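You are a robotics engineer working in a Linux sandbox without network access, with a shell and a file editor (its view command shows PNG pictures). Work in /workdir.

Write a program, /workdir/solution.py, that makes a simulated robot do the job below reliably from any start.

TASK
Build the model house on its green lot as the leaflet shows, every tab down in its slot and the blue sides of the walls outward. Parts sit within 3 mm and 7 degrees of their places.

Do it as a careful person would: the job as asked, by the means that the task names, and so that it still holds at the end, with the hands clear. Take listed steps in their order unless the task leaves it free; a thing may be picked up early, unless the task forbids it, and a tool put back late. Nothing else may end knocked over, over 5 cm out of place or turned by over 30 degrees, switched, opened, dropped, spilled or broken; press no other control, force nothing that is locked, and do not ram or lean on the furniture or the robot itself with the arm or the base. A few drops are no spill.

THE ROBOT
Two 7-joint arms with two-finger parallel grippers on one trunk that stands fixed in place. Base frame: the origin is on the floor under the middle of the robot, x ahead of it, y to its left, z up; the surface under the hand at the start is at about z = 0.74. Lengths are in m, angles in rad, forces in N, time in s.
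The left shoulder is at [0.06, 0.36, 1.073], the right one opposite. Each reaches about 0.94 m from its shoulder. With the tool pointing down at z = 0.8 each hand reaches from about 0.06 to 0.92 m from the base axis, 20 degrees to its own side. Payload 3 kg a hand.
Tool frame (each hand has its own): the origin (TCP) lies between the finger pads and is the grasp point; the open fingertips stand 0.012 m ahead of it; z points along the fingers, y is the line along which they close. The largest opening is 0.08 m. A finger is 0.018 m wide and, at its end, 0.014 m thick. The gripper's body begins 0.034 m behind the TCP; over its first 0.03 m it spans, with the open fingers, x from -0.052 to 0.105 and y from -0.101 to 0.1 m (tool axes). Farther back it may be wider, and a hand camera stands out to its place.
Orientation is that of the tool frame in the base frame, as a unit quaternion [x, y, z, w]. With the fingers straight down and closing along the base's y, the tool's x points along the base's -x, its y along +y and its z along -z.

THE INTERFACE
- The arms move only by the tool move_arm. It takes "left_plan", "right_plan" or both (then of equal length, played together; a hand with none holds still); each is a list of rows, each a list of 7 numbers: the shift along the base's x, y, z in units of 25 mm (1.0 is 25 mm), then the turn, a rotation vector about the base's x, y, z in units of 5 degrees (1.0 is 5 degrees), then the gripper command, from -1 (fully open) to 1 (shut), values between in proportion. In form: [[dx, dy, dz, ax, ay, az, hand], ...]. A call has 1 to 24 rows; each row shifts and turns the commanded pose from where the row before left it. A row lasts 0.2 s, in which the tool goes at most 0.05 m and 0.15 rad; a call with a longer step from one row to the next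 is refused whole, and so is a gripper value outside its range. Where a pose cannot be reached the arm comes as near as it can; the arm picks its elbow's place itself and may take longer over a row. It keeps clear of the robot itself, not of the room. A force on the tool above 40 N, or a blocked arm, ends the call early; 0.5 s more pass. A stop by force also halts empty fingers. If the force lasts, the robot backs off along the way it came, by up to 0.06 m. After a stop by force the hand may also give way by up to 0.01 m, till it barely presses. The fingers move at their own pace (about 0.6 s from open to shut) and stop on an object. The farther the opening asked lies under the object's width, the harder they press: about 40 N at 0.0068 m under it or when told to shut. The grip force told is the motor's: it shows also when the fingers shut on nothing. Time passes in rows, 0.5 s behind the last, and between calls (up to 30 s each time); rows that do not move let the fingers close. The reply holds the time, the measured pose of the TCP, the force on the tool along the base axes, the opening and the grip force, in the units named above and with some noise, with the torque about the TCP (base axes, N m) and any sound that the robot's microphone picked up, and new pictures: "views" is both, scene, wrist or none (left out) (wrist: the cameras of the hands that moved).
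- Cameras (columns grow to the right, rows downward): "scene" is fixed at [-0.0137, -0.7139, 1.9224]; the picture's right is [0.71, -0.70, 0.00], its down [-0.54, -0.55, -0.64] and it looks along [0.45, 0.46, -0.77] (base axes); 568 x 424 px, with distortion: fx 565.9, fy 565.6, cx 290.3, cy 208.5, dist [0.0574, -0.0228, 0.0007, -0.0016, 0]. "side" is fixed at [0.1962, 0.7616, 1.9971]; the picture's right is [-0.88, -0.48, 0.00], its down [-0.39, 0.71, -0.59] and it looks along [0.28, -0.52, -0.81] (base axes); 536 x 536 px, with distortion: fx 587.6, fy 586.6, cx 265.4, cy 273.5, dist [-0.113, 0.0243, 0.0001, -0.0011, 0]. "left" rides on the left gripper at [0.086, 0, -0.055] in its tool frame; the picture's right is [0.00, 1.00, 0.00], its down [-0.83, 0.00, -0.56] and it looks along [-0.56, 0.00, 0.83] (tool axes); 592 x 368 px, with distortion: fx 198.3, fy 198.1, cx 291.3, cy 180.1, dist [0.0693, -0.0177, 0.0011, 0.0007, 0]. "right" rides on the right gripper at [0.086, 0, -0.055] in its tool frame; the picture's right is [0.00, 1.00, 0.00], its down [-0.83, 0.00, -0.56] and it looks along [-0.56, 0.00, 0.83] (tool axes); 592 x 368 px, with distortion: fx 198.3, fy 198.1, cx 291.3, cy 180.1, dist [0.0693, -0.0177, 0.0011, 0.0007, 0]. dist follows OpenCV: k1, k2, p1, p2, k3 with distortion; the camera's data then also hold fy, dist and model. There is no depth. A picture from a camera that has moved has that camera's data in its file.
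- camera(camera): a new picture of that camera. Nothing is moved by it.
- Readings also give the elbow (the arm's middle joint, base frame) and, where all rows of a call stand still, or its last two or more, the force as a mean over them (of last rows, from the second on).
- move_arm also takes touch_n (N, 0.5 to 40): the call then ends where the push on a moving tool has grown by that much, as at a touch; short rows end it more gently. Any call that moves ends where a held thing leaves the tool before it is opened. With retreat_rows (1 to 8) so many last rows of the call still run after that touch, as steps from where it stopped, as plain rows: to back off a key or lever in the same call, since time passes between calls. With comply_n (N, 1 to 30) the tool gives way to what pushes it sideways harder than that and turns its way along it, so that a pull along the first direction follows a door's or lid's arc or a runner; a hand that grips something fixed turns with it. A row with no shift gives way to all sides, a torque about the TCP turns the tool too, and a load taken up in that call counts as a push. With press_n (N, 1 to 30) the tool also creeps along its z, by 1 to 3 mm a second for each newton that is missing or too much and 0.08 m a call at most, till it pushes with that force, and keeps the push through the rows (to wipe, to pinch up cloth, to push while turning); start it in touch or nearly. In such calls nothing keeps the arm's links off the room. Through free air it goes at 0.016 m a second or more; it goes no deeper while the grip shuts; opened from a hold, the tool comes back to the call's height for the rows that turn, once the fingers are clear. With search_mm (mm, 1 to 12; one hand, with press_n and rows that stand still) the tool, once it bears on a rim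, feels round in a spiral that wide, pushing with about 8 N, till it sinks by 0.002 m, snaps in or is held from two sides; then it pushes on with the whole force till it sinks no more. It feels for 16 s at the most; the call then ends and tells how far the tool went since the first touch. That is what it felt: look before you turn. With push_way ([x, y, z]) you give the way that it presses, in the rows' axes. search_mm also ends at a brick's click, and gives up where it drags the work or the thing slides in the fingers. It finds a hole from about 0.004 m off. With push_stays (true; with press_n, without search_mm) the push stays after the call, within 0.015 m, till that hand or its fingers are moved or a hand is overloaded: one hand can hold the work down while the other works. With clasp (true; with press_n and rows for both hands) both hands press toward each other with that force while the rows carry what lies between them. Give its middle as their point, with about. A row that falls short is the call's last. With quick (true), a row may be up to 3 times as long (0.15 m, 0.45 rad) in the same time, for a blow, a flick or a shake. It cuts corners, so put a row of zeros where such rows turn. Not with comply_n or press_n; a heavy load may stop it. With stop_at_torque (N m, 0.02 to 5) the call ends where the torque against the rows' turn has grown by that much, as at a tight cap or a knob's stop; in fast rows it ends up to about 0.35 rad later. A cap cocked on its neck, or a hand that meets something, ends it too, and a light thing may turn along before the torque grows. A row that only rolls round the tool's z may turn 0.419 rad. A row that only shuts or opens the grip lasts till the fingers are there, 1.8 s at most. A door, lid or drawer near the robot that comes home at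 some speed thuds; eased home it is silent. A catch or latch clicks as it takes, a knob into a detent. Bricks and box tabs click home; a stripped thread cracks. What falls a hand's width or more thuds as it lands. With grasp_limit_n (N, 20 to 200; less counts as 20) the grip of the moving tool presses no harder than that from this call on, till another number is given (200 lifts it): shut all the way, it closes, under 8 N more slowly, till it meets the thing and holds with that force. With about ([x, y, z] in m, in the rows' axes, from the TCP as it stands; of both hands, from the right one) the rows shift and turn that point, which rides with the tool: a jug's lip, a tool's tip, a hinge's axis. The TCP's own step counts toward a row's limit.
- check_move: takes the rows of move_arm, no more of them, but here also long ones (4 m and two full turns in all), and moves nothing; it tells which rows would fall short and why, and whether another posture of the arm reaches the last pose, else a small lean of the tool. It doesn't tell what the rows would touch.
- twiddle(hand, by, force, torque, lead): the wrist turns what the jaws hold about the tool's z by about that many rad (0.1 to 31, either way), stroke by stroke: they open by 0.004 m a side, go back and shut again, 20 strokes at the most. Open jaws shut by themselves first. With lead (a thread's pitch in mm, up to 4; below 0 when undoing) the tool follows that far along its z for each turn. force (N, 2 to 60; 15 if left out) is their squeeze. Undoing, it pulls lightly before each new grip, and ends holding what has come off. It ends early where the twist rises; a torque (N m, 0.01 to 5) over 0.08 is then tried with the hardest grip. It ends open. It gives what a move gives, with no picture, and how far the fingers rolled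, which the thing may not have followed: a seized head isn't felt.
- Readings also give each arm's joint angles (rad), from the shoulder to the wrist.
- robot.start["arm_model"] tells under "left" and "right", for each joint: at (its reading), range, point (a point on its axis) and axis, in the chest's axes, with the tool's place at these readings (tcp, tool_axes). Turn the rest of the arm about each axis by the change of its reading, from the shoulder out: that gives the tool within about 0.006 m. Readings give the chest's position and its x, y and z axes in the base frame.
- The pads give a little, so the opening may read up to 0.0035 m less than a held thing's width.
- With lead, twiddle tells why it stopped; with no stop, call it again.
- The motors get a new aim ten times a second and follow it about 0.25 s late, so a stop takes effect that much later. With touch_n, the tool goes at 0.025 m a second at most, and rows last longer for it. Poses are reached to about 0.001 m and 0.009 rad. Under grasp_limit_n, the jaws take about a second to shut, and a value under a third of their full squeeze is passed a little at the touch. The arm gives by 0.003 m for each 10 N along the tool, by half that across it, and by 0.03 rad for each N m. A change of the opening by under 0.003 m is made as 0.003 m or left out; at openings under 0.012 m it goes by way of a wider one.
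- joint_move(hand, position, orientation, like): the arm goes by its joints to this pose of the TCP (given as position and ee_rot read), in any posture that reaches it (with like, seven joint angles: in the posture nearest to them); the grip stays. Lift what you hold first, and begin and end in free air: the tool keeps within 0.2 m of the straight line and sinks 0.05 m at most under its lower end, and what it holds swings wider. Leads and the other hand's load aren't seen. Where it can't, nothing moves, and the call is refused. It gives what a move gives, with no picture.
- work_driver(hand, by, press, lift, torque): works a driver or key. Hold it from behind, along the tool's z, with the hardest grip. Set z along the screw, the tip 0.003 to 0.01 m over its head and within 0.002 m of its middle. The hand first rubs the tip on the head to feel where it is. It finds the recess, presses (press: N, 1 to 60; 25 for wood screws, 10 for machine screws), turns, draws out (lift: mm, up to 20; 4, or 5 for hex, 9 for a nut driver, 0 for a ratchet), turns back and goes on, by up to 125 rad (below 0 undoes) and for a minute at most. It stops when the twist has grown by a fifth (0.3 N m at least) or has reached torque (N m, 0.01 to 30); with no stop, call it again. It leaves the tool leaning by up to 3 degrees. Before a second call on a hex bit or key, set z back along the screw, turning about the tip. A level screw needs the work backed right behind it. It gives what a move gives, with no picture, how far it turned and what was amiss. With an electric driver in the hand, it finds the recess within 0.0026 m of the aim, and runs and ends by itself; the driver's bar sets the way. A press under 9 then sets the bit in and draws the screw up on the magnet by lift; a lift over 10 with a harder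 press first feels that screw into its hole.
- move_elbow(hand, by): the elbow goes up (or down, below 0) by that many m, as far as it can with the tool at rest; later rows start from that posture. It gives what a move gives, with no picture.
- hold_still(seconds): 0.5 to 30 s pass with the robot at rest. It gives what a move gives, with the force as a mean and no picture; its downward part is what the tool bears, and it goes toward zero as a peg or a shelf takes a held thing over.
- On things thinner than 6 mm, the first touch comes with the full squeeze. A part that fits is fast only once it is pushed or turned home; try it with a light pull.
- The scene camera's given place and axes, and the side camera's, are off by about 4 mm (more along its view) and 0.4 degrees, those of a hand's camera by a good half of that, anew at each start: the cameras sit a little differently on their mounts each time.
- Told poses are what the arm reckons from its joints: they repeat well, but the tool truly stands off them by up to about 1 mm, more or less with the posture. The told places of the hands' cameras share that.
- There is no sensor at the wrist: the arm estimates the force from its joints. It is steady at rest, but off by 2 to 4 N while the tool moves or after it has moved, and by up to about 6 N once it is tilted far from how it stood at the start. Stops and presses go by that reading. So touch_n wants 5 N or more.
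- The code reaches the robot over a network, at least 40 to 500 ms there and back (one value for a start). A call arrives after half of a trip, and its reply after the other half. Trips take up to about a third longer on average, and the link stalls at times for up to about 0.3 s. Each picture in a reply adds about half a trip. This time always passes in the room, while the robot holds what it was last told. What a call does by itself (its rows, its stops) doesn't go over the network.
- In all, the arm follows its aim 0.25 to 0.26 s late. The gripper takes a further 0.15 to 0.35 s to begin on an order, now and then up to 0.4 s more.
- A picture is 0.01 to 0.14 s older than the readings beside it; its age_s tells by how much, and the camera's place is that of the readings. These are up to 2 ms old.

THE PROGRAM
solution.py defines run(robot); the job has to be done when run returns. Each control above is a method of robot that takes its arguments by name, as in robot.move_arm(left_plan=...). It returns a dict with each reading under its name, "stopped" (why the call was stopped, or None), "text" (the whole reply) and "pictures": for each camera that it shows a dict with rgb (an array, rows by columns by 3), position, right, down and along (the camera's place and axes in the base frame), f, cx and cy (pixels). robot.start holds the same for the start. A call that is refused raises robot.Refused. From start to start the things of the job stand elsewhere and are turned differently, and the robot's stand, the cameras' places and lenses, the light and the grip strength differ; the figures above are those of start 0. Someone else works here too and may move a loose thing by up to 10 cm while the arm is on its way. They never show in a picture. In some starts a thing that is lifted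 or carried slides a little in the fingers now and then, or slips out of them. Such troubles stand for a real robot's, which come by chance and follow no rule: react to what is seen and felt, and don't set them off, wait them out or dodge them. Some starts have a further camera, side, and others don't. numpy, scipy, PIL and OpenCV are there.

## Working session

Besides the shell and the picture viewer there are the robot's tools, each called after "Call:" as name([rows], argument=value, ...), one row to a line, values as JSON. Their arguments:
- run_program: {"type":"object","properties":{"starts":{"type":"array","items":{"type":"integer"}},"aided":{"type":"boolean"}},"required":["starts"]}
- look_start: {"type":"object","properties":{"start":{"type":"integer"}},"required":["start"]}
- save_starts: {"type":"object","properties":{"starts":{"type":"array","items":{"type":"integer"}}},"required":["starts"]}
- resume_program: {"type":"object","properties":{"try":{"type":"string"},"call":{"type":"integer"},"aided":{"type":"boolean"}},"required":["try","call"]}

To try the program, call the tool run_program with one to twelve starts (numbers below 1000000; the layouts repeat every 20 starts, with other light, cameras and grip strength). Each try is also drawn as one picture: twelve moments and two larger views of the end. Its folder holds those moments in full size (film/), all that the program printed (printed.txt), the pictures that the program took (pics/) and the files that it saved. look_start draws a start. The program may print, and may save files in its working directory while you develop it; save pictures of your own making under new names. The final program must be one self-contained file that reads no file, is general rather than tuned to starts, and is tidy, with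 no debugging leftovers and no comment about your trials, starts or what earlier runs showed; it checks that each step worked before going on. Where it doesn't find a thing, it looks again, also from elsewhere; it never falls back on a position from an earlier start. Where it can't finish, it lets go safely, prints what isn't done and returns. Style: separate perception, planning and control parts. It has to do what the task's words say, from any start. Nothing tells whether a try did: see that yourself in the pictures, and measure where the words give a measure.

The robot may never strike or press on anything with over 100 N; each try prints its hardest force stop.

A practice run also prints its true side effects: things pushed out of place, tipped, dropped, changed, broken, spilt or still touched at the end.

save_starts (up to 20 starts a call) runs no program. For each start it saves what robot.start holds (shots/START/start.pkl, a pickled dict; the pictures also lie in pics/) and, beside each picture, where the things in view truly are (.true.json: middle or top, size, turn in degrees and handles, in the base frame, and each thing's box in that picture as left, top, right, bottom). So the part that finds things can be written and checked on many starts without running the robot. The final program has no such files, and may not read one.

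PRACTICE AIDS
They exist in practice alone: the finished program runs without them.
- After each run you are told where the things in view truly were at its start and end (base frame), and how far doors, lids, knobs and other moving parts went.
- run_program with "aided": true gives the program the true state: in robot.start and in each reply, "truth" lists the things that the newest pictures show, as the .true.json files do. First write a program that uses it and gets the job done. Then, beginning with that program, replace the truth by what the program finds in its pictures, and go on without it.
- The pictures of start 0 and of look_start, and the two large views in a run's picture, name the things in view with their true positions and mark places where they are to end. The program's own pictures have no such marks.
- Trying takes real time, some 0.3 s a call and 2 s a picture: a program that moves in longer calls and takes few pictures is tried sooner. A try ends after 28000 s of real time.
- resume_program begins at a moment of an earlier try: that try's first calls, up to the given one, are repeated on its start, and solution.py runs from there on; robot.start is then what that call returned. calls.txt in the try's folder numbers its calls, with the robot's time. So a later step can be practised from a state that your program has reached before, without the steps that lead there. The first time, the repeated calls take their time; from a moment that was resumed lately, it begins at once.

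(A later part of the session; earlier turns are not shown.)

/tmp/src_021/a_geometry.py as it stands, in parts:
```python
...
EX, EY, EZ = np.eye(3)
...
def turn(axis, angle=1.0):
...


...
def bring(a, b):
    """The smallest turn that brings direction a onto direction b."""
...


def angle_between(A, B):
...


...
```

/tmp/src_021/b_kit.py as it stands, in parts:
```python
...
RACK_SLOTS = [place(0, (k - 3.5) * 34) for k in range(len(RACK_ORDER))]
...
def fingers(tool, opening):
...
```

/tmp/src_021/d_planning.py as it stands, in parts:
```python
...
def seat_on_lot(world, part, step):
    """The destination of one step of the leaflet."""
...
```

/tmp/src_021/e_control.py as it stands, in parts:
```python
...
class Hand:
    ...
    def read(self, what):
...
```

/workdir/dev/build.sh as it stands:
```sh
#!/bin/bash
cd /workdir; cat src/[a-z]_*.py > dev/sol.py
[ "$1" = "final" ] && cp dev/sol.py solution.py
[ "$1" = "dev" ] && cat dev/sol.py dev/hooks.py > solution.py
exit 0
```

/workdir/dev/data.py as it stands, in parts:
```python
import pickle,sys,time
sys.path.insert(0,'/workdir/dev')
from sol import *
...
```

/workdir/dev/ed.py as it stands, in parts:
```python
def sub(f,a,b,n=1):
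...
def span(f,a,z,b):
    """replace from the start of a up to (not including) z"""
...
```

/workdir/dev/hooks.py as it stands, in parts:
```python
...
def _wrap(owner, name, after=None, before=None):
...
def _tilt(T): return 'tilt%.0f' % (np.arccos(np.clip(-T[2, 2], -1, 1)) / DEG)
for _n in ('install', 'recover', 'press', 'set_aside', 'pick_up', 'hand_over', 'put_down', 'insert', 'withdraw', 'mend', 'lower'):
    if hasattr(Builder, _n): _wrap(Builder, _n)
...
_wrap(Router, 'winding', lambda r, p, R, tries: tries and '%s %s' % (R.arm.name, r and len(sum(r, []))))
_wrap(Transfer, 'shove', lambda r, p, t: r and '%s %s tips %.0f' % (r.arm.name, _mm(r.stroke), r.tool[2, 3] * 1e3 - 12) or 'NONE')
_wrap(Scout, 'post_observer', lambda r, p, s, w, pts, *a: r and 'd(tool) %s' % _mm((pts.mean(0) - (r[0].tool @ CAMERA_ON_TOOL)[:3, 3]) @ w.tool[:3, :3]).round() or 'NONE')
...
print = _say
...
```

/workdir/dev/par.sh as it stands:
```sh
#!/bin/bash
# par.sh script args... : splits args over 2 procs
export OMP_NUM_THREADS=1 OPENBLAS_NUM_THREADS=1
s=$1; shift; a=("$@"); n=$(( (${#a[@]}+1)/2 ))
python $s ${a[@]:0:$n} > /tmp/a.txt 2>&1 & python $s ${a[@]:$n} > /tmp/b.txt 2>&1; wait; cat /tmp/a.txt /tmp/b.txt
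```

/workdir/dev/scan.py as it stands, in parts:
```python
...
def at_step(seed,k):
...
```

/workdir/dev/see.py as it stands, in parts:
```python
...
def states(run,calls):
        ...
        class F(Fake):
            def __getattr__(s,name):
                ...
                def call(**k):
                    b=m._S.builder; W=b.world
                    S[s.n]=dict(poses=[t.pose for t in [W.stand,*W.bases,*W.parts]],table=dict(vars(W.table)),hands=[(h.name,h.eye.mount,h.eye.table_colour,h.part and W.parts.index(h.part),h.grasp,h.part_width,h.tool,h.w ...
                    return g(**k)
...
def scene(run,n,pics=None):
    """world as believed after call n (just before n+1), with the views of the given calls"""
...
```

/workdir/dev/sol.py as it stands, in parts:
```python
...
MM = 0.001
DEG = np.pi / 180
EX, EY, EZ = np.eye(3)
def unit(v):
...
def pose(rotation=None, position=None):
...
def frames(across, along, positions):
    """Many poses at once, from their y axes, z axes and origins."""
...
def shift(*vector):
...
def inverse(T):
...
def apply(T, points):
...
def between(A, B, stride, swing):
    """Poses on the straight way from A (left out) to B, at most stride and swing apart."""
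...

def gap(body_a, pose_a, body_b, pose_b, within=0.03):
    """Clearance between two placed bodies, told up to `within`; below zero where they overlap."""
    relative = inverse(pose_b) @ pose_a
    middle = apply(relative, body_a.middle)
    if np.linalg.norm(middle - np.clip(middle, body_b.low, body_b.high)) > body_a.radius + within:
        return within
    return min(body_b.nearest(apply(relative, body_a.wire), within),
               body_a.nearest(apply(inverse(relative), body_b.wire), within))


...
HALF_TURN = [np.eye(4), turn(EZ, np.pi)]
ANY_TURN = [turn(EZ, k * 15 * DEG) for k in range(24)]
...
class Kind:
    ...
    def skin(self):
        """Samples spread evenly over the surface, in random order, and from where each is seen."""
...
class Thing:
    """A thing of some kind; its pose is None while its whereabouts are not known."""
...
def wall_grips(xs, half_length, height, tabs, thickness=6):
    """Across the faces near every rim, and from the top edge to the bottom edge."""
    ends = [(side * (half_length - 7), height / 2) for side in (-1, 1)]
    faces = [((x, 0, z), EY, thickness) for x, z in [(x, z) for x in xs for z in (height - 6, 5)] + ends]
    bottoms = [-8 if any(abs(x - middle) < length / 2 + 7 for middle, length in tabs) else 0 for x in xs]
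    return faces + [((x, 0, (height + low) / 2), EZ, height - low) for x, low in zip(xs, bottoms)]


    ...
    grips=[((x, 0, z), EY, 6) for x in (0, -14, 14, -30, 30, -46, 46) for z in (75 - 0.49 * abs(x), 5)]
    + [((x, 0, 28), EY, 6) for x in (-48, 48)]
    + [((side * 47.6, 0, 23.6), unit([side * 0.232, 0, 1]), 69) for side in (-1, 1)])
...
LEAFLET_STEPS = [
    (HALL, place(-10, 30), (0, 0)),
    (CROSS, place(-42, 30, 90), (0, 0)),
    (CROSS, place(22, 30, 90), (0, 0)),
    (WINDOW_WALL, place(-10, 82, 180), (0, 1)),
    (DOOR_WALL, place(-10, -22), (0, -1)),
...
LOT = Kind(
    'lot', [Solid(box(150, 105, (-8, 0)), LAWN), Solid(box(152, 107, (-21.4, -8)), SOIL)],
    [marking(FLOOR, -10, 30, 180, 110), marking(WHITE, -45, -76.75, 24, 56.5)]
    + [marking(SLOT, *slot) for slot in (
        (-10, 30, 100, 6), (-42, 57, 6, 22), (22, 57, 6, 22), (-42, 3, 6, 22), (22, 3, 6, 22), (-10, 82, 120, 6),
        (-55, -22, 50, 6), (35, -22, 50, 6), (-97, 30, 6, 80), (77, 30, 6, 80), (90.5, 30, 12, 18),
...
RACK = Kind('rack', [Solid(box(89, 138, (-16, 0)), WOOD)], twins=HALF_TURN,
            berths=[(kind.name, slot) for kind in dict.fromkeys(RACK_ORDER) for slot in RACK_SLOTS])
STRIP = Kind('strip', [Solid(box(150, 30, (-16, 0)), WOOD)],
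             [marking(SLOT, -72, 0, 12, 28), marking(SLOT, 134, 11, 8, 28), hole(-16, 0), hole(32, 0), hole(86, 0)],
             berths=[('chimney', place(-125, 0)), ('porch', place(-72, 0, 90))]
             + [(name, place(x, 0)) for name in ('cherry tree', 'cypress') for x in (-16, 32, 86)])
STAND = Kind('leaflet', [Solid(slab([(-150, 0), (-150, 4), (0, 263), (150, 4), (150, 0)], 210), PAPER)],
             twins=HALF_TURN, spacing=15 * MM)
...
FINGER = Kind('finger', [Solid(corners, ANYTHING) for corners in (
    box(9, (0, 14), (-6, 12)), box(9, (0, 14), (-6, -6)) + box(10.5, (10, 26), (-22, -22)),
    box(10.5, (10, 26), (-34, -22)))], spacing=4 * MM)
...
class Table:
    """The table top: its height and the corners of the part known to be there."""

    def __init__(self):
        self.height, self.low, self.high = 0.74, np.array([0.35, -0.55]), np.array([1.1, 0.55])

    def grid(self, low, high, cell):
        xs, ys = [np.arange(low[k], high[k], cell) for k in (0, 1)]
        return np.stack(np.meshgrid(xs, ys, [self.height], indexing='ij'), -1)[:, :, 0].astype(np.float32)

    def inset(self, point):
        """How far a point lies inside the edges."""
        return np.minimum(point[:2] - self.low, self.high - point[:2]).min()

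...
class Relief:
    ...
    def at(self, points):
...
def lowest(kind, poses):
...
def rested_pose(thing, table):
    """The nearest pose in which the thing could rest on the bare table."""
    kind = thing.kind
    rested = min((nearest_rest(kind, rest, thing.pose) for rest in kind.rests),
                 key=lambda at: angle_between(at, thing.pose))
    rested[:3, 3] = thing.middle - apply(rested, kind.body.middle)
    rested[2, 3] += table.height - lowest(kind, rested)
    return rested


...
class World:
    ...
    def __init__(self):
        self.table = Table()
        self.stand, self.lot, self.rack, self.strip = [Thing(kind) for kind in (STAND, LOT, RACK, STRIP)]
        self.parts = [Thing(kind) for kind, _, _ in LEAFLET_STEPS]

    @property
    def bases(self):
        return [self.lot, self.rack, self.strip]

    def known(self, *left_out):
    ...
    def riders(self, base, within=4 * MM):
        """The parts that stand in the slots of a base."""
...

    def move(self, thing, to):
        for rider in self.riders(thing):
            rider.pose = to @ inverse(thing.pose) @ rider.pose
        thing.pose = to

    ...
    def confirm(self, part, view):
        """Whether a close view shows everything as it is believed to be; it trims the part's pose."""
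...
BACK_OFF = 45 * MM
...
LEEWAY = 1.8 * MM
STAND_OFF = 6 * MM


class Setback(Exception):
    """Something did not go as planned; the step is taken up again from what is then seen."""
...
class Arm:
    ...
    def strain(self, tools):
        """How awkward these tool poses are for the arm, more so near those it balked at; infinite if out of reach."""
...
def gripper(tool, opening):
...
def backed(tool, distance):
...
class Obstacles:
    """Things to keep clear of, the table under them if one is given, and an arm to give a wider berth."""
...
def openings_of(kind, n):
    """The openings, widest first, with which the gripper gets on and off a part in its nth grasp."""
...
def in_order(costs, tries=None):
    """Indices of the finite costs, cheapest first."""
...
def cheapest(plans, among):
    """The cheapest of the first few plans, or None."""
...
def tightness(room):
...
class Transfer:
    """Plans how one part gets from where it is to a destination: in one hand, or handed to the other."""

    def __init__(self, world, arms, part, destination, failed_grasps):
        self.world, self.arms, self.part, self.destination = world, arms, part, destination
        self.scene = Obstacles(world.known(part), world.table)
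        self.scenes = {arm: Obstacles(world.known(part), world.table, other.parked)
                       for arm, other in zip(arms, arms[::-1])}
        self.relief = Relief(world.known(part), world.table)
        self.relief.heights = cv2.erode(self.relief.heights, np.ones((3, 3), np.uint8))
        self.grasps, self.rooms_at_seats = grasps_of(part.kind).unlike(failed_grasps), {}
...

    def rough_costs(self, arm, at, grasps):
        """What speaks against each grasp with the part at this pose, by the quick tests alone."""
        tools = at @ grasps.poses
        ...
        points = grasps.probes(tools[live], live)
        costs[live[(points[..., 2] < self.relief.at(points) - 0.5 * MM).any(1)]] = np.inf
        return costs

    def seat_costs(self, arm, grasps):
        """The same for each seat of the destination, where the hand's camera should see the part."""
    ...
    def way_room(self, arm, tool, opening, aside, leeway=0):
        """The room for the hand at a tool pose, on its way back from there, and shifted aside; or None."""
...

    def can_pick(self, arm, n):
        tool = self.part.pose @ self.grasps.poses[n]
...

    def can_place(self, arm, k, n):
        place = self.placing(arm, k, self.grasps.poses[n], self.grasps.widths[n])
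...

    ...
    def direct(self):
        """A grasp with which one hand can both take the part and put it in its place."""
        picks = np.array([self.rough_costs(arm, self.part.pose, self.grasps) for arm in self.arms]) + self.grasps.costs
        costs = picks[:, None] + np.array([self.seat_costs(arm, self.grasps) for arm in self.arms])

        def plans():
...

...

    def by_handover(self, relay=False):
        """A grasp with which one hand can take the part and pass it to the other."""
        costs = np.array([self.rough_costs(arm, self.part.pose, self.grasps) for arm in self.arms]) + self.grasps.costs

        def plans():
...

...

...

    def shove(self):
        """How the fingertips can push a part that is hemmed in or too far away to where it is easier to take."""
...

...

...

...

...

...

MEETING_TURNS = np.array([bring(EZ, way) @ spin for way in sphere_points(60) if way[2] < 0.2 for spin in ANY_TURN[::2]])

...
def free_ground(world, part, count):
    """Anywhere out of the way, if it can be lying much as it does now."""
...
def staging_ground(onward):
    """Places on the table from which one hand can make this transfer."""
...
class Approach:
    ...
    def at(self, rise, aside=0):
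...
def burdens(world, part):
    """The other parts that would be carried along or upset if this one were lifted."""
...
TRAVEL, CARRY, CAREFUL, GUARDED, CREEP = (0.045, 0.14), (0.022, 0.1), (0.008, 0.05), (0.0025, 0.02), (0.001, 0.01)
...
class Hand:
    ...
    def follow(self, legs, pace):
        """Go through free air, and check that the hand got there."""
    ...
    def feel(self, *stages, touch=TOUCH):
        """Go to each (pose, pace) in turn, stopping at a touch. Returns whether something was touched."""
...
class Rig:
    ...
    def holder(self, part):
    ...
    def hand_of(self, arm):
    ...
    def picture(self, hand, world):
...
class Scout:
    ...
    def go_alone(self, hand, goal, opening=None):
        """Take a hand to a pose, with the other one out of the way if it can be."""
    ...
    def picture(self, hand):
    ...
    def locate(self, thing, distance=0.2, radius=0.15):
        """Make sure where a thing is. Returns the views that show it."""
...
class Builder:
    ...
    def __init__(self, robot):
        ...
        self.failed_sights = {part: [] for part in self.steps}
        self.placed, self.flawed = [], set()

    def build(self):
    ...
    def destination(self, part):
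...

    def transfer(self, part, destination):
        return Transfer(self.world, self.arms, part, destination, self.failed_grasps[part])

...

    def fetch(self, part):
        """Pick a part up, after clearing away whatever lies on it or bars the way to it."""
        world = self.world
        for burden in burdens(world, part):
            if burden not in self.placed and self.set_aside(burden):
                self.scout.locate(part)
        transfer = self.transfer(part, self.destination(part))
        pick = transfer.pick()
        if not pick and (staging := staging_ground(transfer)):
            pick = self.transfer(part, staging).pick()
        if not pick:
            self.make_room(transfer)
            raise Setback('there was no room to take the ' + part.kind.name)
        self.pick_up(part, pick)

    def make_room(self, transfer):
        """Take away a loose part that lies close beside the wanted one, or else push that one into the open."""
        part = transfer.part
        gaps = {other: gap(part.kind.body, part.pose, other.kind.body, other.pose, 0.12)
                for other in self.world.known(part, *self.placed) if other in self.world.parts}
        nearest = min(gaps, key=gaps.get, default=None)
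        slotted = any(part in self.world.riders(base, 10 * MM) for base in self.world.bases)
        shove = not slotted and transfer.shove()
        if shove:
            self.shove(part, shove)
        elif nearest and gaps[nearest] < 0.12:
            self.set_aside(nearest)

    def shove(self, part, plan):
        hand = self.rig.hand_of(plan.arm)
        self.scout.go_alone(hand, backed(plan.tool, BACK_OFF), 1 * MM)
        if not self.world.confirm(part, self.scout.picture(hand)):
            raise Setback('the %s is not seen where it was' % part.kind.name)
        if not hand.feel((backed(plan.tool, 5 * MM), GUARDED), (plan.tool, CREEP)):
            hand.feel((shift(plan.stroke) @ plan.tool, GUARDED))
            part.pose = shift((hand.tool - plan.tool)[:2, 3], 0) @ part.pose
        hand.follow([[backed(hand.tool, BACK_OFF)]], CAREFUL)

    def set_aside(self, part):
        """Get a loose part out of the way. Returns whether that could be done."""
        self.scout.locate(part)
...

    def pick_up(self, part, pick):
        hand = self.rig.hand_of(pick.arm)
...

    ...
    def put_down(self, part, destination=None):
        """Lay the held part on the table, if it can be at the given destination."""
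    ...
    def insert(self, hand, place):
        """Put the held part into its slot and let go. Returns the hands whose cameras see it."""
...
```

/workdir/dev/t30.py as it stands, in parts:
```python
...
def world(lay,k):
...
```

```bash
cd /workdir/dev; cat > /tmp/e1.py <<'EOF'
import sys; sys.path.insert(0,'/workdir/dev')
from ed import *
# support-aware rest
sub('c','''    """The table top: its height and the corners of the part known to be there."""

    def __init__(self):
        self.height, self.low, self.high = 0.74, np.array([0.35, -0.55]), np.array([1.1, 0.55])
''','''    """The table top: its height, the corners of the part known to be there, and the flat bases that stand on it."""

    def __init__(self, bases):
        self.height, self.low, self.high = 0.74, np.array([0.35, -0.55]), np.array([1.1, 0.55])
        self.bases = bases

    def support(self, point):
        """The height of the level surface under a point."""
        return max((base.pose[2, 3] for base in self.bases if base.pose is not None
                    and (np.abs(apply(inverse(base.pose), point)) < base.kind.body.high)[:2].all()), default=self.height)
''')
sub('c','''"""The nearest pose in which the thing could rest on the bare table."""''','''"""The nearest pose in which the thing could rest on the table or on a base."""''')
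sub('c','''    rested[2, 3] += table.height - lowest(kind, rested)''','''    rested[2, 3] += table.support(thing.middle) - lowest(kind, rested)''')
sub('c','''        self.table = Table()
        self.stand, self.lot, self.rack, self.strip = [Thing(kind) for kind in (STAND, LOT, RACK, STRIP)]
        self.parts = [Thing(kind) for kind, _, _ in LEAFLET_STEPS]

    @property
    def bases(self):
        return [self.lot, self.rack, self.strip]
''','''        self.stand, self.lot, self.rack, self.strip = [Thing(kind) for kind in (STAND, LOT, RACK, STRIP)]
        self.bases = [self.lot, self.rack, self.strip]
        self.table = Table(self.bases)
        self.parts = [Thing(kind) for kind, _, _ in LEAFLET_STEPS]
''')
# grips low on the ends
sub('b','''    ends = [(side * (half_length - 7), height / 2) for side in (-1, 1)]''','''    ends = [(side * (half_length - 7), z) for side in (-1, 1) for z in {height / 2, min(height / 2, 14)}]''')
sub('b','''    + [((x, 0, 28), EY, 6) for x in (-48, 48)]''','''    + [((x, 0, z), EY, 6) for x in (-48, 48) for z in (28, 14)]''')
# transfer with leeway
sub('d','''    """Plans how one part gets from where it is to a destination: in one hand, or handed to the other."""

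    def __init__(self, world, arms, part, destination, failed_grasps):
        self.world, self.arms, self.part, self.destination = world, arms, part, destination
''','''    """Plans how one part gets from where it is to a destination: in one hand, or handed to the other.

    With a `squeeze`, the hand that takes the part may be that much short of room.
    """

    def __init__(self, world, arms, part, destination, failed_grasps, squeeze):
        self.world, self.arms, self.part, self.destination, self.squeeze = world, arms, part, destination, squeeze
''')
sub('d','''self.relief.at(points) - 0.5 * MM).any(1)]]''','''self.relief.at(points) - 0.5 * MM - self.squeeze).any(1)]]''')
span('d','''    def can_pick(self, arm, n):''','''    def can_place(''','''    def picking_costs(self, at):
        return np.array([self.rough_costs(arm, at, self.grasps) for arm in self.arms]) + self.grasps.costs

    def can_pick(self, arm, n):
        return self.picking(arm, n, self.part.pose)

    def picking(self, arm, n, at):
        grasp, width, plans = self.grasps.poses[n], self.grasps.widths[n], []
        for opening in openings_of(self.part.kind, n):
            room = self.way_room(arm, at @ grasp, opening, 0.03 * EZ, self.squeeze)
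            if room is not None:
                plans.append(SimpleNamespace(arm=arm, grasp=grasp, width=width, opening=opening,
                                             cost=tightness(min(room, (opening - width) / 2))))
        return cheapest(plans, 2)

''')
sub('d','''        picks = np.array([self.rough_costs(arm, self.part.pose, self.grasps) for arm in self.arms]) + self.grasps.costs
        costs = picks[:, None] + np.array([self.seat_costs(arm, self.grasps) for arm in self.arms])
''','''        costs = self.picking_costs(self.part.pose)[:, None] + [self.seat_costs(arm, self.grasps) for arm in self.arms]
''')
sub('d','''        costs = np.array([self.rough_costs(arm, self.part.pose, self.grasps) for arm in self.arms]) + self.grasps.costs
''','''        costs = self.picking_costs(self.part.pose)
''')
span('d','''    def shove(self):''','''MEETING_TURNS = ''','''    def ease(self, at):
        """How easy the part would be to take in this pose, by a sample of the grasps; 0 if none has room."""
        likely = list(in_order(self.picking_costs(at)))
        stride = len(likely) // 60 + 1
        return np.log1p(stride * sum(bool(self.picking(self.arms[a], n, at)) for a, n in likely[::stride]))

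    def shove(self, gain):
        """How the fingertips can push a part that is hemmed in or too far away, to `gain` that much ease."""
        part, table, others = self.part, self.world.table, Obstacles(self.world.known(self.part))
        least = min(others.room([Thing(part.kind, shift(2 * MM * EZ) @ part.pose)]), 0) - 0.5 * MM
        ways = [spin[:3, 0] for spin in ANY_TURN]
        ways += [(base.pose @ spin)[:3, 0] for base in table.bases for spin in ANY_TURN[::6]]
        strokes = np.array([length * way for length in (0.03, 0.06, 0.1) for way in ways])
        prospects = [np.isfinite(self.picking_costs(shift(stroke) @ part.pose)).sum(1).max() for stroke in strokes]
        wanted = self.ease(part.pose) + gain

        def plans():
            for k, in in_order(10 * np.linalg.norm(strokes, axis=1) - 2 * np.log1p(prospects)):
                slid = between(part.pose, shift(strokes[k]) @ part.pose, 0.01, 1)
                if table.inset(apply(slid[-1], part.kind.body.middle)) > min(0.1, table.inset(part.middle)) and all(
                        others.room([Thing(part.kind, shift(2 * MM * EZ) @ at)]) >= least for at in slid):
                    ease = self.ease(slid[-1])
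                    plan = ease >= wanted and cheapest(self.pushers(strokes[k]), 12)
                    if plan:
                        plan.cost += 10 * np.linalg.norm(strokes[k]) - 2 * ease
                        yield plan

        return cheapest(plans(), 8)

    def pushers(self, stroke):
        """Tool poses behind the part, central, upright and low ones first, for shut fingers to push it this way."""
        points, way = apply(self.part.pose, self.part.kind.skin.point.astype(float)), unit(stroke)
        across, stroke, itself = np.cross(EZ, way), stroke + STAND_OFF * way, Obstacles([self.part])
        for aside, lean, tips in itertools.product(np.array([0, -7, 7, -14, 14]) * MM, np.array([0, 20, 40]) * DEG,
                                                   np.array([2, 6, 12, 18, 24, 30, 37]) * MM):
            aim, level = points.mean(0) + aside * across, points[:, 2].min() + tips
            in_line = points[np.abs((points - aim) @ across) < 12 * MM]
            if not (in_line[:, 2] > level + 2 * MM).any():
                continue
            behind = frames(-across, -np.cos(lean) * EZ - np.sin(lean) * way, aim)
            behind[2, 3] += level - lowest(FINGER, behind)
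            ahead = (in_line[in_line[:, 2] > level - 1 * MM] - behind[:3, 3]) @ behind[:3, 0] - FINGER.body.high[0]
            behind = shift((ahead.min() / np.cos(lean) - STAND_OFF) * way) @ behind
            for arm, tool in itertools.product(self.arms, behind @ HALF_TURN):
                rooms = list(itertools.takewhile(lambda room: room is not None, (
                    self.way_room(arm, shift(share * stroke) @ tool, 0, 0.03 * EZ) for share in (0, 0.5, 1))))
                if len(rooms) == 3 and all(itself.room(gripper(backed(tool, back), 0)) >= 0 for back in (0, 0.02)):
                    yield SimpleNamespace(arm=arm, tool=tool, stroke=stroke, cost=arm.strain(tool) + lean + 20 * tips
                                          + tightness(min(rooms)) + 100 * abs(aside))


''')
sub('f','''    def transfer(self, part, destination):
        return Transfer(self.world, self.arms, part, destination, self.failed_grasps[part])''','''    def transfer(self, part, destination, squeeze=0):
        return Transfer(self.world, self.arms, part, destination, self.failed_grasps[part], squeeze)''')
span('f','''    def fetch(self, part):''','''    def pick_up(''','''    def fetch(self, part):
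        """Pick a part up, after clearing away whatever lies on it or bars the way to it."""
        for burden in burdens(self.world, part):
            if burden not in self.placed and self.clear_away(burden):
                self.scout.locate(part)
        if not self.take(part):
            self.dislodge(part)
        if not self.rig.holder(part):
            raise Setback('there was no room to take the ' + part.kind.name)

    def dislodge(self, part):
        """Apply one remedy to a part that is hemmed in: the mildest that can be used, and has not been too often."""
        remedies = [lambda: self.take(part, LEEWAY), lambda: self.shove(part), lambda: self.set_aside(part),
                    lambda: self.clear_neighbour(part), lambda: self.take(part, 2 * LEEWAY),
                    lambda: self.shove(part, -np.inf)]
        uses = self.remedies_used.setdefault(part, np.zeros(len(remedies)))
        for k in np.argsort(uses + 0.55 * np.arange(len(remedies))):
            uses[k] += 1
            if remedies[k]():
                return

    def take(self, part, squeeze=0):
        """Pick a part up so that it can get to its seat, if need be by way of the table. Returns whether it can."""
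        transfer = self.transfer(part, self.destination(part), squeeze)
        pick = transfer.pick()
        if not pick and (staging := staging_ground(transfer)):
            pick = self.transfer(part, staging, squeeze).pick()
        if pick:
            self.pick_up(part, pick)
        return bool(pick)

    def shove(self, part, gain=0.2):
        """Push a part to where it is easier to take. Returns whether there is a way to do so."""
        slotted = lowest(part.kind, part.pose) < self.world.table.support(part.middle) - 2.5 * MM
        plan = not (slotted and self.world.is_riding(part)) and self.transfer(part, None).shove(gain)
        if not plan:
            return False
        hand = self.rig.hand_of(plan.arm)
        self.scout.go_alone(hand, backed(plan.tool, BACK_OFF), 1 * MM)
        if not self.world.confirm(part, self.scout.picture(hand)):
            raise Setback('the %s is not seen where it was' % part.kind.name)
        if not hand.feel((backed(plan.tool, 5 * MM), GUARDED), (plan.tool, CREEP)):
            hand.feel((shift(plan.stroke) @ plan.tool, GUARDED))
            part.pose = shift((hand.tool - plan.tool)[:2, 3], 0) @ part.pose
        hand.follow([[backed(hand.tool, BACK_OFF)]], CAREFUL)
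        return True

    def set_aside(self, part):
        """Move a part onto free ground. Returns whether there is a way to do so."""
        ground = free_ground(self.world, part, 60)
        pick = self.transfer(part, ground).pick() or self.transfer(part, ground, LEEWAY).pick()
        if pick:
            self.pick_up(part, pick)
            self.put_down(part)
        return bool(pick)

    def clear_away(self, part):
        """Get a loose part out of the way. Returns whether that could be done."""
        self.scout.locate(part)
        return (self.set_aside(part) or self.shove(part, -np.inf)) and bool(self.scout.locate(part))

    def clear_neighbour(self, part):
        """Get the nearest loose part out of this one's way. Returns whether that could be done."""
        gaps = {other: gap(part.kind.body, part.pose, other.kind.body, other.pose, 0.12)
                for other in self.world.known(part, *self.placed) if other in self.world.parts}
        nearest = min(gaps, key=gaps.get, default=None)
        return nearest is not None and gaps[nearest] < 0.12 and self.clear_away(nearest)

''')
sub('f','''        self.placed, self.flawed = [], set()
''','''        self.placed, self.flawed, self.remedies_used = [], set(), {}
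''')
sub('f','''        slotted = lowest(part.kind, part.pose) < self.world.table.support(part.middle) - 2.5 * MM
        plan = not (slotted and self.world.is_riding(part)) and self.transfer(part, None).shove(gain)''','''        plan = not self.world.is_slotted(part) and self.transfer(part, None).shove(gain)''')
sub('c','''    def move(self, thing, to):''','''    def is_slotted(self, part):
        return any(part in self.riders(base, 10 * MM) and lowest(part.kind, part.pose) < base.pose[2, 3] - 2.5 * MM
                   for base in self.bases)

    def move(self, thing, to):''')
sub('h',"'set_aside', 'pick_up'","'set_aside', 'clear_away', 'clear_neighbour', 'dislodge', 'take', 'shove', 'pick_up'")
sub('h',"_wrap(Transfer, 'shove', lambda r, p, t: r","_wrap(Transfer, 'shove', lambda r, p, t, g: r")
EOF
python /tmp/e1.py; sed -i 's/table=dict(vars(W.table))/table={k:v for k,v in vars(W.table).items() if k!="bases"}/' see.py; grep -n "Transfer(\|Table(" *.py ../src/*.py | grep -v "^sol.py" | cut -c1-140; sed -n 45,70p data.py; ls world*.pkl | tr '\n' ' '; cat scan.py
```

```text
data.py:10:    eyes={h:Eye() for h in('left','right')}; V=[]; table=Table()
scan.py:25:    p=w.parts[k]; d=seat_on_lot(w,p,LEAFLET_STEPS[k]); t=Transfer(w,arms,p,d,[]); pick=t.pick()
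scan.py:27:        s=staging_ground(t); return 'S' if s and Transfer(w,arms,p,s,[]).pick() else 'NONE(%s%s)'%('' if s else 'noplace','shove'
sol_old.py:1120:        self.table = Table()
sol_old.py:2240:        return Transfer(self.world, self.arms, part, destination, self.failed_grasps[part])
t28.py:6:    T=Transfer(w,w.arms,p,seat_on_lot(w,p,LEAFLET_STEPS[11]),[]); t0=time.time()
t28.py:12:    st=staging_ground(T); print(st and st.costs[:3], st and Transfer(w,w.arms,p,st,[]).pick())
t29.py:4:D=free_ground(w,p); T=Transfer(w,w.arms,p,D,[]); print(T.place(arm,w.grasp,w.width))
t30.py:17:        t=Transfer(w,arms,p,seat_on_lot(w,p,LEAFLET_STEPS[k]),[]); r='D' if t.direct() else 'H' if t.by_handover() else None
t30.py:19:            s=staging_ground(t); r='S' if s and Transfer(w,arms,p,s,[]).pick() else 'NONE(%d)'%sum(bool(t.can_pick(arms[0],n)) for
t31.py:19:        w,p=case(k,n,seed); C.clear(); t0=time.time(); t=Transfer(w,arms,p,seat_on_lot(w,p,LEAFLET_STEPS[k]),[]); d=t.direct(); h=
t32.py:22:    w,p=case(k,n,seed); t=Transfer(w,arms,p,seat_on_lot(w,p,LEAFLET_STEPS[k]),[])
t33.py:20:    w,p=case(k,n,seed); t=Transfer(w,arms,p,seat_on_lot(w,p,LEAFLET_STEPS[k]),[])
t34.py:13:    w,p=case(k,n,seed); t=Transfer(w,arms,p,seat_on_lot(w,p,LEAFLET_STEPS[k]),[]); print(p.middle.round(2),w.lot.middle.round(2));
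t35.py:2:w,p=case(14,3,5); t=Transfer(w,arms,p,seat_on_lot(w,p,LEAFLET_STEPS[14]),[])
t50.py:5:d=seat_on_lot(w,p,LEAFLET_STEPS[11]); t=Transfer(w,arms,p,d,[]); print(d.seats[0][:3,3],[a.shoulder for a in arms])
t53.py:6:d=seat_on_lot(w,p,LEAFLET_STEPS[13]); t=Transfer(w,arms,p,d,[]); print(d.seats[0][:3,3])
t8.py:11:            tr=Transfer(w,arms,o,free_ground(w,o),[]); pk=tr.pick(); msg+=' burden:%s:%s'%(o.kind.name,bool(pk))
t8.py:13:        tr=Transfer(w,arms,part,d,[]); pk=tr.pick()
t8.py:15:            t2=Transfer(w,arms,part,sg,[]); pk=t2.pick()
t8.py:21:                tr=Transfer(w,arms,part,d,[]); pk=tr.pick()
../src/c_perception.py:637:        self.table = Table(self.bases)
../src/f_job.py:231:        return Transfer(self.world, self.arms, part, destination, self.failed_grasps[part], squeeze)
        for g in range(int(np.ceil(yr[0]/grid))*grid,int(yr[1]),grid):
            y=int(round((yr[1]-g)/res)); cv2.line(ov,(0,y),(im.shape[1],y),(0,255,255),1)
            if g%(2*grid)==0: cv2.putText(im,str(g),(1,y-1),0,0.4,(0,0,255),1)
        im=cv2.addWeighted(im,0.75,ov,0.25,0)
    return im
def calibrate(eyes,V,things):
    lot=things[0]; W=V[:14]
    for v in W: v.expect([t for t in things[1:] if t.truth['tilt']<5])
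    m={e:Freedom(np.eye(4),(2,2,4),.35) for e in eyes.values()}
    adjust({lot:Freedom(lot.pose,(5,5,2),(.1,.1,3))},W,(6,5,4,3,2,2),{v:Freedom(np.eye(4),.3,.08) for v in W},m)
    return m
def load_world(s):
    P,T=pickle.load(open(f'/workdir/dev/world{s}.pkl','rb')); w=World(); vars(w.table).update(T)
    for t,p in zip([w.stand,*w.bases,*w.parts],P): t.pose=p
    return w
world0.pkl world1.pkl world10.pkl world11.pkl world12.pkl world13.pkl world14.pkl world15.pkl world16.pkl world17.pkl world18.pkl world19.pkl world2.pkl world3.pkl world4.pkl world5.pkl world6.pkl world7.pkl world8.pkl world9.pkl """scan.py a b [steps]: planning-only feasibility on the real layouts (0..19) and synthetic ones (>=20)"""
import os; os.environ['OMP_NUM_THREADS']=os.environ['OPENBLAS_NUM_THREADS']='1'
from t30 import *
def layout(seed):
    if seed<20: return world(seed,0)
    rng=np.random.default_rng(seed)
    while True:
        w=world(rng.integers(20),0); w.lot.pose=flat_pose(rng.uniform(.6,.725),rng.uniform(-.11,.13),w.lot.pose[2,3],(rng.choice([0,-90,180,180,90])+rng.uniform(-20,20))*DEG)
        if Obstacles(w.known(w.lot)).room([w.lot],.02)<.012: continue
        for p in w.parts:
            if p.kind in(SIGN,ROOF) or p.kind is CYPRESS and p.pose[2,2]<.5:
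                for _ in range(200):
                    lo,hi={SIGN:((.4,-.58),(.88,-.06)),ROOF:((.72,-.49),(.9,-.14)),CYPRESS:((.42,-.57),(.75,-.05))}[p.kind]
                    T=turn(EZ,rng.uniform(0,7))@p.pose; T[:2,3]=rng.uniform(lo,hi)
                    if Obstacles(w.known(p)).room([Thing(p.kind,T)],.03)>=.015: p.pose=T; break
        return w
def at_step(seed,k):
    w=layout(seed)
    for p,s in list(zip(w.parts,LEAFLET_STEPS))[:k]: p.pose=w.lot.pose@s[1]
    return w,w.parts[k]
def route(w,arm,p,a,b,o,grasp=None):
    other=arms[arm is arms[0]]
    return Router(arm,grasp is not None and Thing(p.kind,inverse(grasp)) or None,Obstacles(w.known(p if grasp is not None else None),w.table,other.parked),a,b,o).plan()
def test(w,k):
    p=w.parts[k]; d=seat_on_lot(w,p,LEAFLET_STEPS[k]); t=Transfer(w,arms,p,d,[]); pick=t.pick()
    if not pick:
        s=staging_ground(t); return 'S' if s and Transfer(w,arms,p,s,[]).pick() else 'NONE(%s%s)'%('' if s else 'noplace','shove' if t.shove() else '')
    arm,g,wd=pick.arm,pick.grasp,pick.width; out=''
    if not route(w,arm,p,arm.parking,backed(p.pose@g,BACK_OFF),(WIDEST,pick.opening)): out+='NOROUTE1'
    tool=shift(0,0,.014)@p.pose@g
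    for relays in((False,True),(False,),()):
        place=t.place(arm,g,wd); h=not place and cheapest((t.handover(arm,g,wd,r) for r in relays),1)
        if not h: break
        if not route(w,arm,p,tool,h.giver_tool,(wd,wd),g): out+='NOROUTE2'
        tool=h.giver_tool@inverse(g)@h.grasp; arm,g,wd=arms[arm is arms[0]],h.grasp,h.width; out+='H'
    if not place: return out+'NOPLACE'
    p.pose=tool@inverse(g); a=Approach(w,p,place.seat,d)
    if not np.isfinite(arm.strain(a.hover@g)): out+='HOVER'
    if not route(w,arm,p,tool,a.hover@g,(wd,wd),g): out+='NOROUTE3'
    p.pose=w.lot.pose@LEAFLET_STEPS[k][1]@shift(0,0,.003)
    if not plan_press(w,arms,p): out+='NOPRESS'
    return out+'L'*bool(a.leaning and p.kind is SIGN)+'%.0f'%place.cost+('[z%.0f y%.0f t%.0f]'%(g[2,3]*1e3,np.linalg.norm(g[:2,3])*1e3,np.arccos(-g[2,2])/DEG) if p.kind is CYPRESS else '')
if __name__=='__main__':
  for seed in range(int(sys.argv[1]),int(sys.argv[2])):
    out=[]; t0=time.time()
    for k in (eval(sys.argv[3]) if len(sys.argv)>3 else range(15)):
        w,p=at_step(seed,k); out.append('%s:%s'%(p.kind.name[:3],test(w,k)))
    print(seed,w.lot.pose[:2,3],round(np.arctan2(w.lot.pose[1,0],w.lot.pose[0,0])/DEG),' '.join(out),'%.0fs'%(time.time()-t0),flush=True)
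```

```bash
cd /workdir/dev; python - <<'EOF'
from ed import *
sub('d','failed_grasps, squeeze):','failed_grasps, squeeze=0):')
EOF
sed -i 's/table=Table()/table=Table([])/' data.py; ./build.sh; sed -n 1,14p t30.py
cat > t60.py <<'EOF'
"""t60.py mode a b: planning coverage for parts dropped on the rack"""
import os; os.environ['OMP_NUM_THREADS']=os.environ['OPENBLAS_NUM_THREADS']='1'
from scan import *
def touching(w,p,T): return Obstacles(w.known(p,w.rack)).room([Thing(p.kind,T)],.005,-1)
def case(mode,seed):
    rng=np.random.default_rng(seed); k=[0,1,2,3,4,5,6,14][seed%8]
    w,p=at_step(int(rng.integers(20)),k); home=p.pose
    way=np.sign((inverse(home)@w.rack.pose@RACK_SLOTS[7]@shift(0,.03,0))[1,3])
    if mode=='slot':
        p.pose=home@shift(0,0,1.3*MM)@turn(EX,-way*14*DEG)
    elif mode=='lean':
        base=home@shift(rng.uniform(-.012,.012),rng.uniform(-.012,.012),0)@turn(EZ,rng.uniform(-5,5)*DEG)
        for a in np.arange(0,91,1.):
            T=base@turn(EX,-way*a*DEG)@shift(0,0,.008); T[2,3]+=w.rack.pose[2,3]-lowest(p.kind,T)
            if touching(w,p,T)<0.0003: break
        p.pose=T
    else:
        for _ in range(300):
            T=pose(home[:3,:3])@turn(EZ,rng.normal()*.35)@turn(EX,rng.choice([-1,1])*np.pi/2); T[:3,3]=home[:3,3]+rng.normal(size=3)*(.015,.03,0)-apply(T,p.kind.body.middle)
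            T[2,3]+=w.rack.pose[2,3]-lowest(p.kind,T)
            if touching(w,p,T)>0 and w.table.support(apply(T,p.kind.body.middle))>w.table.height: break
        p.pose=T
    p.pose=shift(rng.normal(size=3)*.0004*(1,1,mode!='flat'))@p.pose
    return w,p,k
def take(w,p,k,sq):
    t=Transfer(w,arms,p,seat_on_lot(w,p,LEAFLET_STEPS[k]),[],sq); r=t.pick()
    return r or (s:=staging_ground(t)) and Transfer(w,arms,p,s,[],sq).pick()
def aside(w,p):
    g=free_ground(w,p,60); return Transfer(w,arms,p,g,[]).pick() or Transfer(w,arms,p,g,[],LEEWAY).pick()
def solve(w,p,k,depth=0):
    if take(w,p,k,0): return 'take'
    if take(w,p,k,LEEWAY): return 'squeeze'
    s=not w.is_slotted(p) and depth<2 and Transfer(w,arms,p,None,[]).shove(.2)
    if s:
        p.pose=shift(s.stroke-STAND_OFF*unit(s.stroke))@p.pose; return 'shove%.0f>'%(np.linalg.norm(s.stroke)*1e3)+solve(w,p,k,depth+1)
    if aside(w,p): return 'aside'
    o=min((o for o in w.parts[k+1:]),key=lambda o:gap(p.kind.body,p.pose,o.kind.body,o.pose,.12),default=None)
    if o and aside(w,o): return 'neighbour'
    if take(w,p,k,2*LEEWAY): return 'squeeze2'
    return 'STIR' if not w.is_slotted(p) and Transfer(w,arms,p,None,[]).shove(-np.inf) else 'NONE'
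if __name__=='__main__':
  for a in sys.argv[1:]:
    mode,lo,hi=a.split(':')
    for seed in range(int(lo),int(hi)):
        w,p,k=case(mode,seed); t0=time.time(); tilt=np.arccos(p.pose[2,2])/DEG
        print(mode,seed,p.kind.name,'%.0f'%tilt,solve(w,p,k),'%.0fs'%(time.time()-t0),flush=True)
EOF
timeout 570 ./par.sh t60.py slot:0:16 flat:0:16 lean:0:16 | column -c 200
```

```text
"""can dropped parts be recovered? part lying in each rest at random spots; house built up to that step"""
from data import *
import time
st=pickle.load(open('/workdir/shots/0/start.pkl','rb')); arms=[Arm(h,st) for h in('left','right')]
def world(lay,k):
    P,T=pickle.load(open(f'/workdir/dev/world{lay}.pkl','rb')); w=World(); vars(w.table).update(T)
    for t,p in zip([w.stand,*w.bases,*w.parts],P): t.pose=p
    for p,s in list(zip(w.parts,LEAFLET_STEPS))[:k]: p.pose=w.lot.pose@s[1]
    return w
if __name__=='__main__':
  for k in map(int,sys.argv[1:]):
    rng=np.random.default_rng(k); out=[]
    for n,rest in enumerate(LEAFLET_STEPS[k][0].rests):
      if wobble(LEAFLET_STEPS[k][0],rest)>1: continuebash: column: command not found
```

```bash
cd /workdir/dev; pgrep -af t60.py; cat /tmp/a.txt /tmp/b.txt | paste - - - 
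```

```text
slot 0 hall wall 14 take 2s	slot 1 cross wall 14 NONE 19s	slot 2 cross wall 14 neighbour 18s
slot 3 window wall 14 take 3s	slot 4 door wall 14 take 1s	slot 5 gable 14 NONE 16s
slot 6 gable 14 take 1s	slot 7 fence 14 take 2s	slot 8 hall wall 14 take 1s
slot 9 cross wall 14 NONE 23s	slot 10 cross wall 14 neighbour 13s	slot 11 window wall 14 NONE 19s
slot 12 door wall 14 take 1s	slot 13 gable 14 squeeze2 15s	slot 14 gable 14 take 0s
slot 15 fence 14 take 1s	flat 0 hall wall 90 take 1s	flat 1 cross wall 90 squeeze 4s
flat 2 cross wall 90 squeeze 5s	flat 3 window wall 90 shove36>take 34s	flat 4 door wall 90 squeeze 6s
flat 5 gable 90 take 1s	flat 6 gable 90 take 1s	flat 7 fence 90 take 2s
flat 8 hall wall 90 squeeze 4s	flat 9 cross wall 90 neighbour 18s	flat 10 cross wall 90 neighbour 20s
flat 11 window wall 90 squeeze 5s	flat 12 door wall 90 take 2s	flat 13 gable 90 shove36>take 17s
flat 14 gable 90 take 1s	flat 15 fence 90 take 2s	lean 0 hall wall 37 squeeze 5s
lean 1 cross wall 35 shove106>take 23s	lean 2 cross wall 18 squeeze 8s	lean 3 window wall 20 squeeze 11s
lean 4 door wall 13 take 1s	lean 5 gable 19 squeeze 6s	lean 6 gable 52 take 0s
lean 7 fence 90 take 2s	lean 8 hall wall 31 shove106>take 28s	lean 9 cross wall 24 shove106>take 23s
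lean 10 cross wall 18 shove106>take 37s	lean 11 window wall 19 squeeze 8s	lean 12 door wall 31 take 1s
lean 13 gable 14 take 2s	lean 14 gable 40 take 0s	lean 15 fence 90 take 2s
```

```bash
cd /workdir/dev; cat > /tmp/e2.py <<'EOF'
import sys; sys.path.insert(0,'/workdir/dev')
from ed import *
sub('a','''

def gap(body_a,''','''
    def free_run(self, points, way):
        """How far the body goes along a way till it first meets one of the points (both in its frame)."""
        closing = self.planes[:, :3] @ way[:, None]
        crossing = self.heights(points) / np.where(np.abs(closing) < 1e-6, 1e-6, closing)
        enter = np.maximum.reduceat(np.where(closing > -1e-6, crossing, -np.inf), self.firsts)
        leave = np.minimum.reduceat(np.where(closing > -1e-6, np.inf, crossing), self.firsts)
        return enter[enter < leave].min(initial=np.inf)


def gap(body_a,''')
sub('d','''STAND_OFF = 6 * MM
''','')
sub('d','''                    plan = ease >= wanted and cheapest(self.pushers(strokes[k]), 12)
                    if plan:
                        plan.cost += 10 * np.linalg.norm(strokes[k]) - 2 * ease
                        yield plan
''','''                    plan = ease >= wanted and cheapest(self.pushers(strokes[k], np.array([0, -8, 8]) * MM, heights), 12)
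                    if plan:
                        plan.outcome, plan.cost = slid[-1], plan.cost + 10 * np.linalg.norm(strokes[k]) - 2 * ease
                        yield plan
''')
sub('d','''        wanted = self.ease(part.pose) + gain
''','''        wanted = self.ease(part.pose) + gain
        heights = lowest(part.kind, part.pose) + np.array([2, 6, 12, 18, 24, 30, 37]) * MM
''')
span('d','''    def pushers(self, stroke):''','''MEETING_TURNS = ''','''    def righting(self):
        """How the fingertips can hook behind the rim of a part that leans in its slot, and push it upright."""
        at, (length, _, height) = self.part.pose, self.part.kind.body.high
        stroke = -1.3 * height * at[:3, 2] * (1, 1, 0)
        plan = np.linalg.norm(stroke) > 4 * MM and cheapest(self.pushers(
            stroke, np.array([0, -0.6, 0.6, -1, 1]) * (length + 5 * MM), at[2, 3] + np.arange(height, 0, -2 * MM)), 60)
        if plan:
            plan.outcome = pose(bring(at[:3, 2], EZ)[:3, :3] @ at[:3, :3], at[:3, 3])
        return plan

    def pushers(self, stroke, offsets, heights):
        """Tool poses behind the part, so far off its middle and so high, for shut fingers to push it this way."""
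        kind, way, itself = self.part.kind, unit(stroke), Obstacles([self.part])
        points, across = apply(self.part.pose, np.vstack([kind.skin.point, kind.body.wire])), np.cross(EZ, way)

        def free_run(tool):
            return min(FINGER.body.free_run(apply(inverse(finger.pose), points), way @ finger.pose[:3, :3])
                       for finger in fingers(tool, 0))

        for offset, stance, height in itertools.product(offsets, PUSHING_STANCES, heights):
            touching = frames(-across, -EZ, points.mean(0) + offset * across) @ stance
            touching[2, 3] += height - lowest(FINGER, touching)
            if np.isinf(free_run(shift(0, 0, 2 * MM) @ touching)):
                continue
            touching = shift(free_run(touching) * way) @ touching
            drawback = 60 * abs(offset) + 20 * (height - heights.min()) + 0.6 * angle_between(stance, np.eye(4))
            for stand_off, twin in itertools.product((6 * MM, 2.5 * MM), HALF_TURN):
                tool, sweep = shift(-stand_off * way) @ touching @ twin, stroke + stand_off * way
                if self.scene.room(gripper(tool, 0), 0) < 0 or any(
                        itself.room(gripper(backed(tool, back), 0), 0) < 0 for back in (0, 0.02)):
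                    continue
                for arm in self.arms:
                    rooms = list(itertools.takewhile(lambda room: room is not None, (
                        self.way_room(arm, shift(share * sweep) @ tool, 0, 0.03 * EZ) for share in (0, 0.5, 1))))
                    if len(rooms) == 3:
                        yield SimpleNamespace(arm=arm, tool=tool, stroke=sweep,
                                              cost=arm.strain(tool) + tightness(min(*rooms, stand_off)) + drawback)


PUSHING_STANCES = [*(turn(EY, lean * DEG) for lean in (0, -20, -40)),
                   *(turn(EX, lean * DEG) @ turn(EZ, 90 * DEG) for lean in (0, -30, 30))]
''')
sub('f','''        """Push a part to where it is easier to take. Returns whether there is a way to do so."""
        plan = not self.world.is_slotted(part) and self.transfer(part, None).shove(gain)
''','''        """Push a part upright in its slot, or to where it is easier to take. Returns whether there is a way."""
        transfer = self.transfer(part, None)
        plan = transfer.righting() if self.world.is_slotted(part) else transfer.shove(gain)
''')
sub('f','''            part.pose = shift((hand.tool - plan.tool)[:2, 3], 0) @ part.pose
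''','''            part.pose = plan.outcome
''')
EOF
python /tmp/e2.py; ./build.sh; python - <<'EOF'
from data import *
way=EX; across=np.cross(EZ,way)
T=frames(-across,-EZ,np.zeros(3))@turn(EY,-40*DEG); print(T[:3,:3].round(2))
EOF
python - <<'EOF'
import re
s=open('/workdir/dev/t60.py').read()
s=s.replace("""    s=not w.is_slotted(p) and depth<2 and Transfer(w,arms,p,None,[]).shove(.2)
    if s:
        p.pose=shift(s.stroke-STAND_OFF*unit(s.stroke))@p.pose; return 'shove%.0f>'%(np.linalg.norm(s.stroke)*1e3)+solve(w,p,k,depth+1)""","""    t=Transfer(w,arms,p,None,[]); s=depth<2 and (t.righting() if w.is_slotted(p) else t.shove(.2))
    if s:
        tips=inverse(p.pose)@s.tool@shift(0,0,.012); p.pose=s.outcome; return 'shove%.0f(t%.0f %s c%.1f)>'%(np.linalg.norm(s.stroke)*1e3,np.arccos(-s.tool[2,2])/DEG,(tips[:3,3]*1e3).round(),s.cost)+solve(w,p,k,depth+1)""")
open('/workdir/dev/t60.py','w').write(s)
EOF
timeout 570 ./par.sh t60.py slot:0:24 flat:0:16 lean:0:16 | grep -v " take [0-9]*s"
```

```text
[[ 0.77  0.   -0.64]
 [ 0.   -1.    0.  ]
 [-0.64  0.   -0.77]]
slot 1 cross wall 14 shove19(t20 [-32.  14.  56.] c4.5)>take 11s
slot 2 cross wall 14 shove19(t40 [-0. 13. 59.] c2.4)>take 13s
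slot 5 gable 14 shove28(t40 [ 0. 12. 89.] c3.6)>take 11s
slot 9 cross wall 14 shove22(t40 [-0. 16. 59.] c2.0)>take 12s
slot 10 cross wall 14 shove19(t40 [-0. 13. 59.] c2.2)>take 10s
slot 11 window wall 14 shove20(t40 [-0. 12. 62.] c2.5)>take 12s
slot 13 gable 14 shove28(t40 [ 0. 12. 89.] c3.7)>take 14s
slot 17 cross wall 14 shove19(t40 [-0. 13. 59.] c2.2)>take 10s
slot 18 cross wall 14 shove19(t40 [-0. 13. 59.] c2.4)>take 9s
slot 19 window wall 14 shove20(t40 [-0. 12. 62.] c2.3)>take 14s
slot 21 gable 14 shove29(t40 [-0. 12. 89.] c3.3)>take 12s
flat 1 cross wall 90 squeeze 4s
flat 2 cross wall 90 squeeze 5s
flat 3 window wall 90 shove106(t30 [104.   3.  20.] c-9.1)>take 20s
flat 4 door wall 90 squeeze 6s
flat 8 hall wall 90 squeeze 3s
flat 9 cross wall 90 shove106(t0 [ 63.  -1. -15.] c-8.6)>take 14s
flat 10 cross wall 90 shove106(t30 [ 58.   3. -18.] c-8.5)>take 17s
flat 11 window wall 90 squeeze 5s
flat 13 gable 90 shove62(t30 [73.  3. 54.] c-4.8)>take 15s
lean 0 hall wall 37 squeeze 4s
lean 1 cross wall 35 shove106(t20 [67. -9. 33.] c-7.5)>take 22s
lean 2 cross wall 18 squeeze 7s
lean 3 window wall 20 squeeze 11s
lean 5 gable 19 squeeze 5s
lean 8 hall wall 31 shove106(t20 [105.   3.  39.] c-6.1)>take 30s
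lean 9 cross wall 24 shove106(t0 [80.  1. 11.] c-10.0)>take 25s
lean 10 cross wall 18 shove106(t0 [76.  4. 24.] c-7.1)>take 31s
lean 11 window wall 19 squeeze 7s
```

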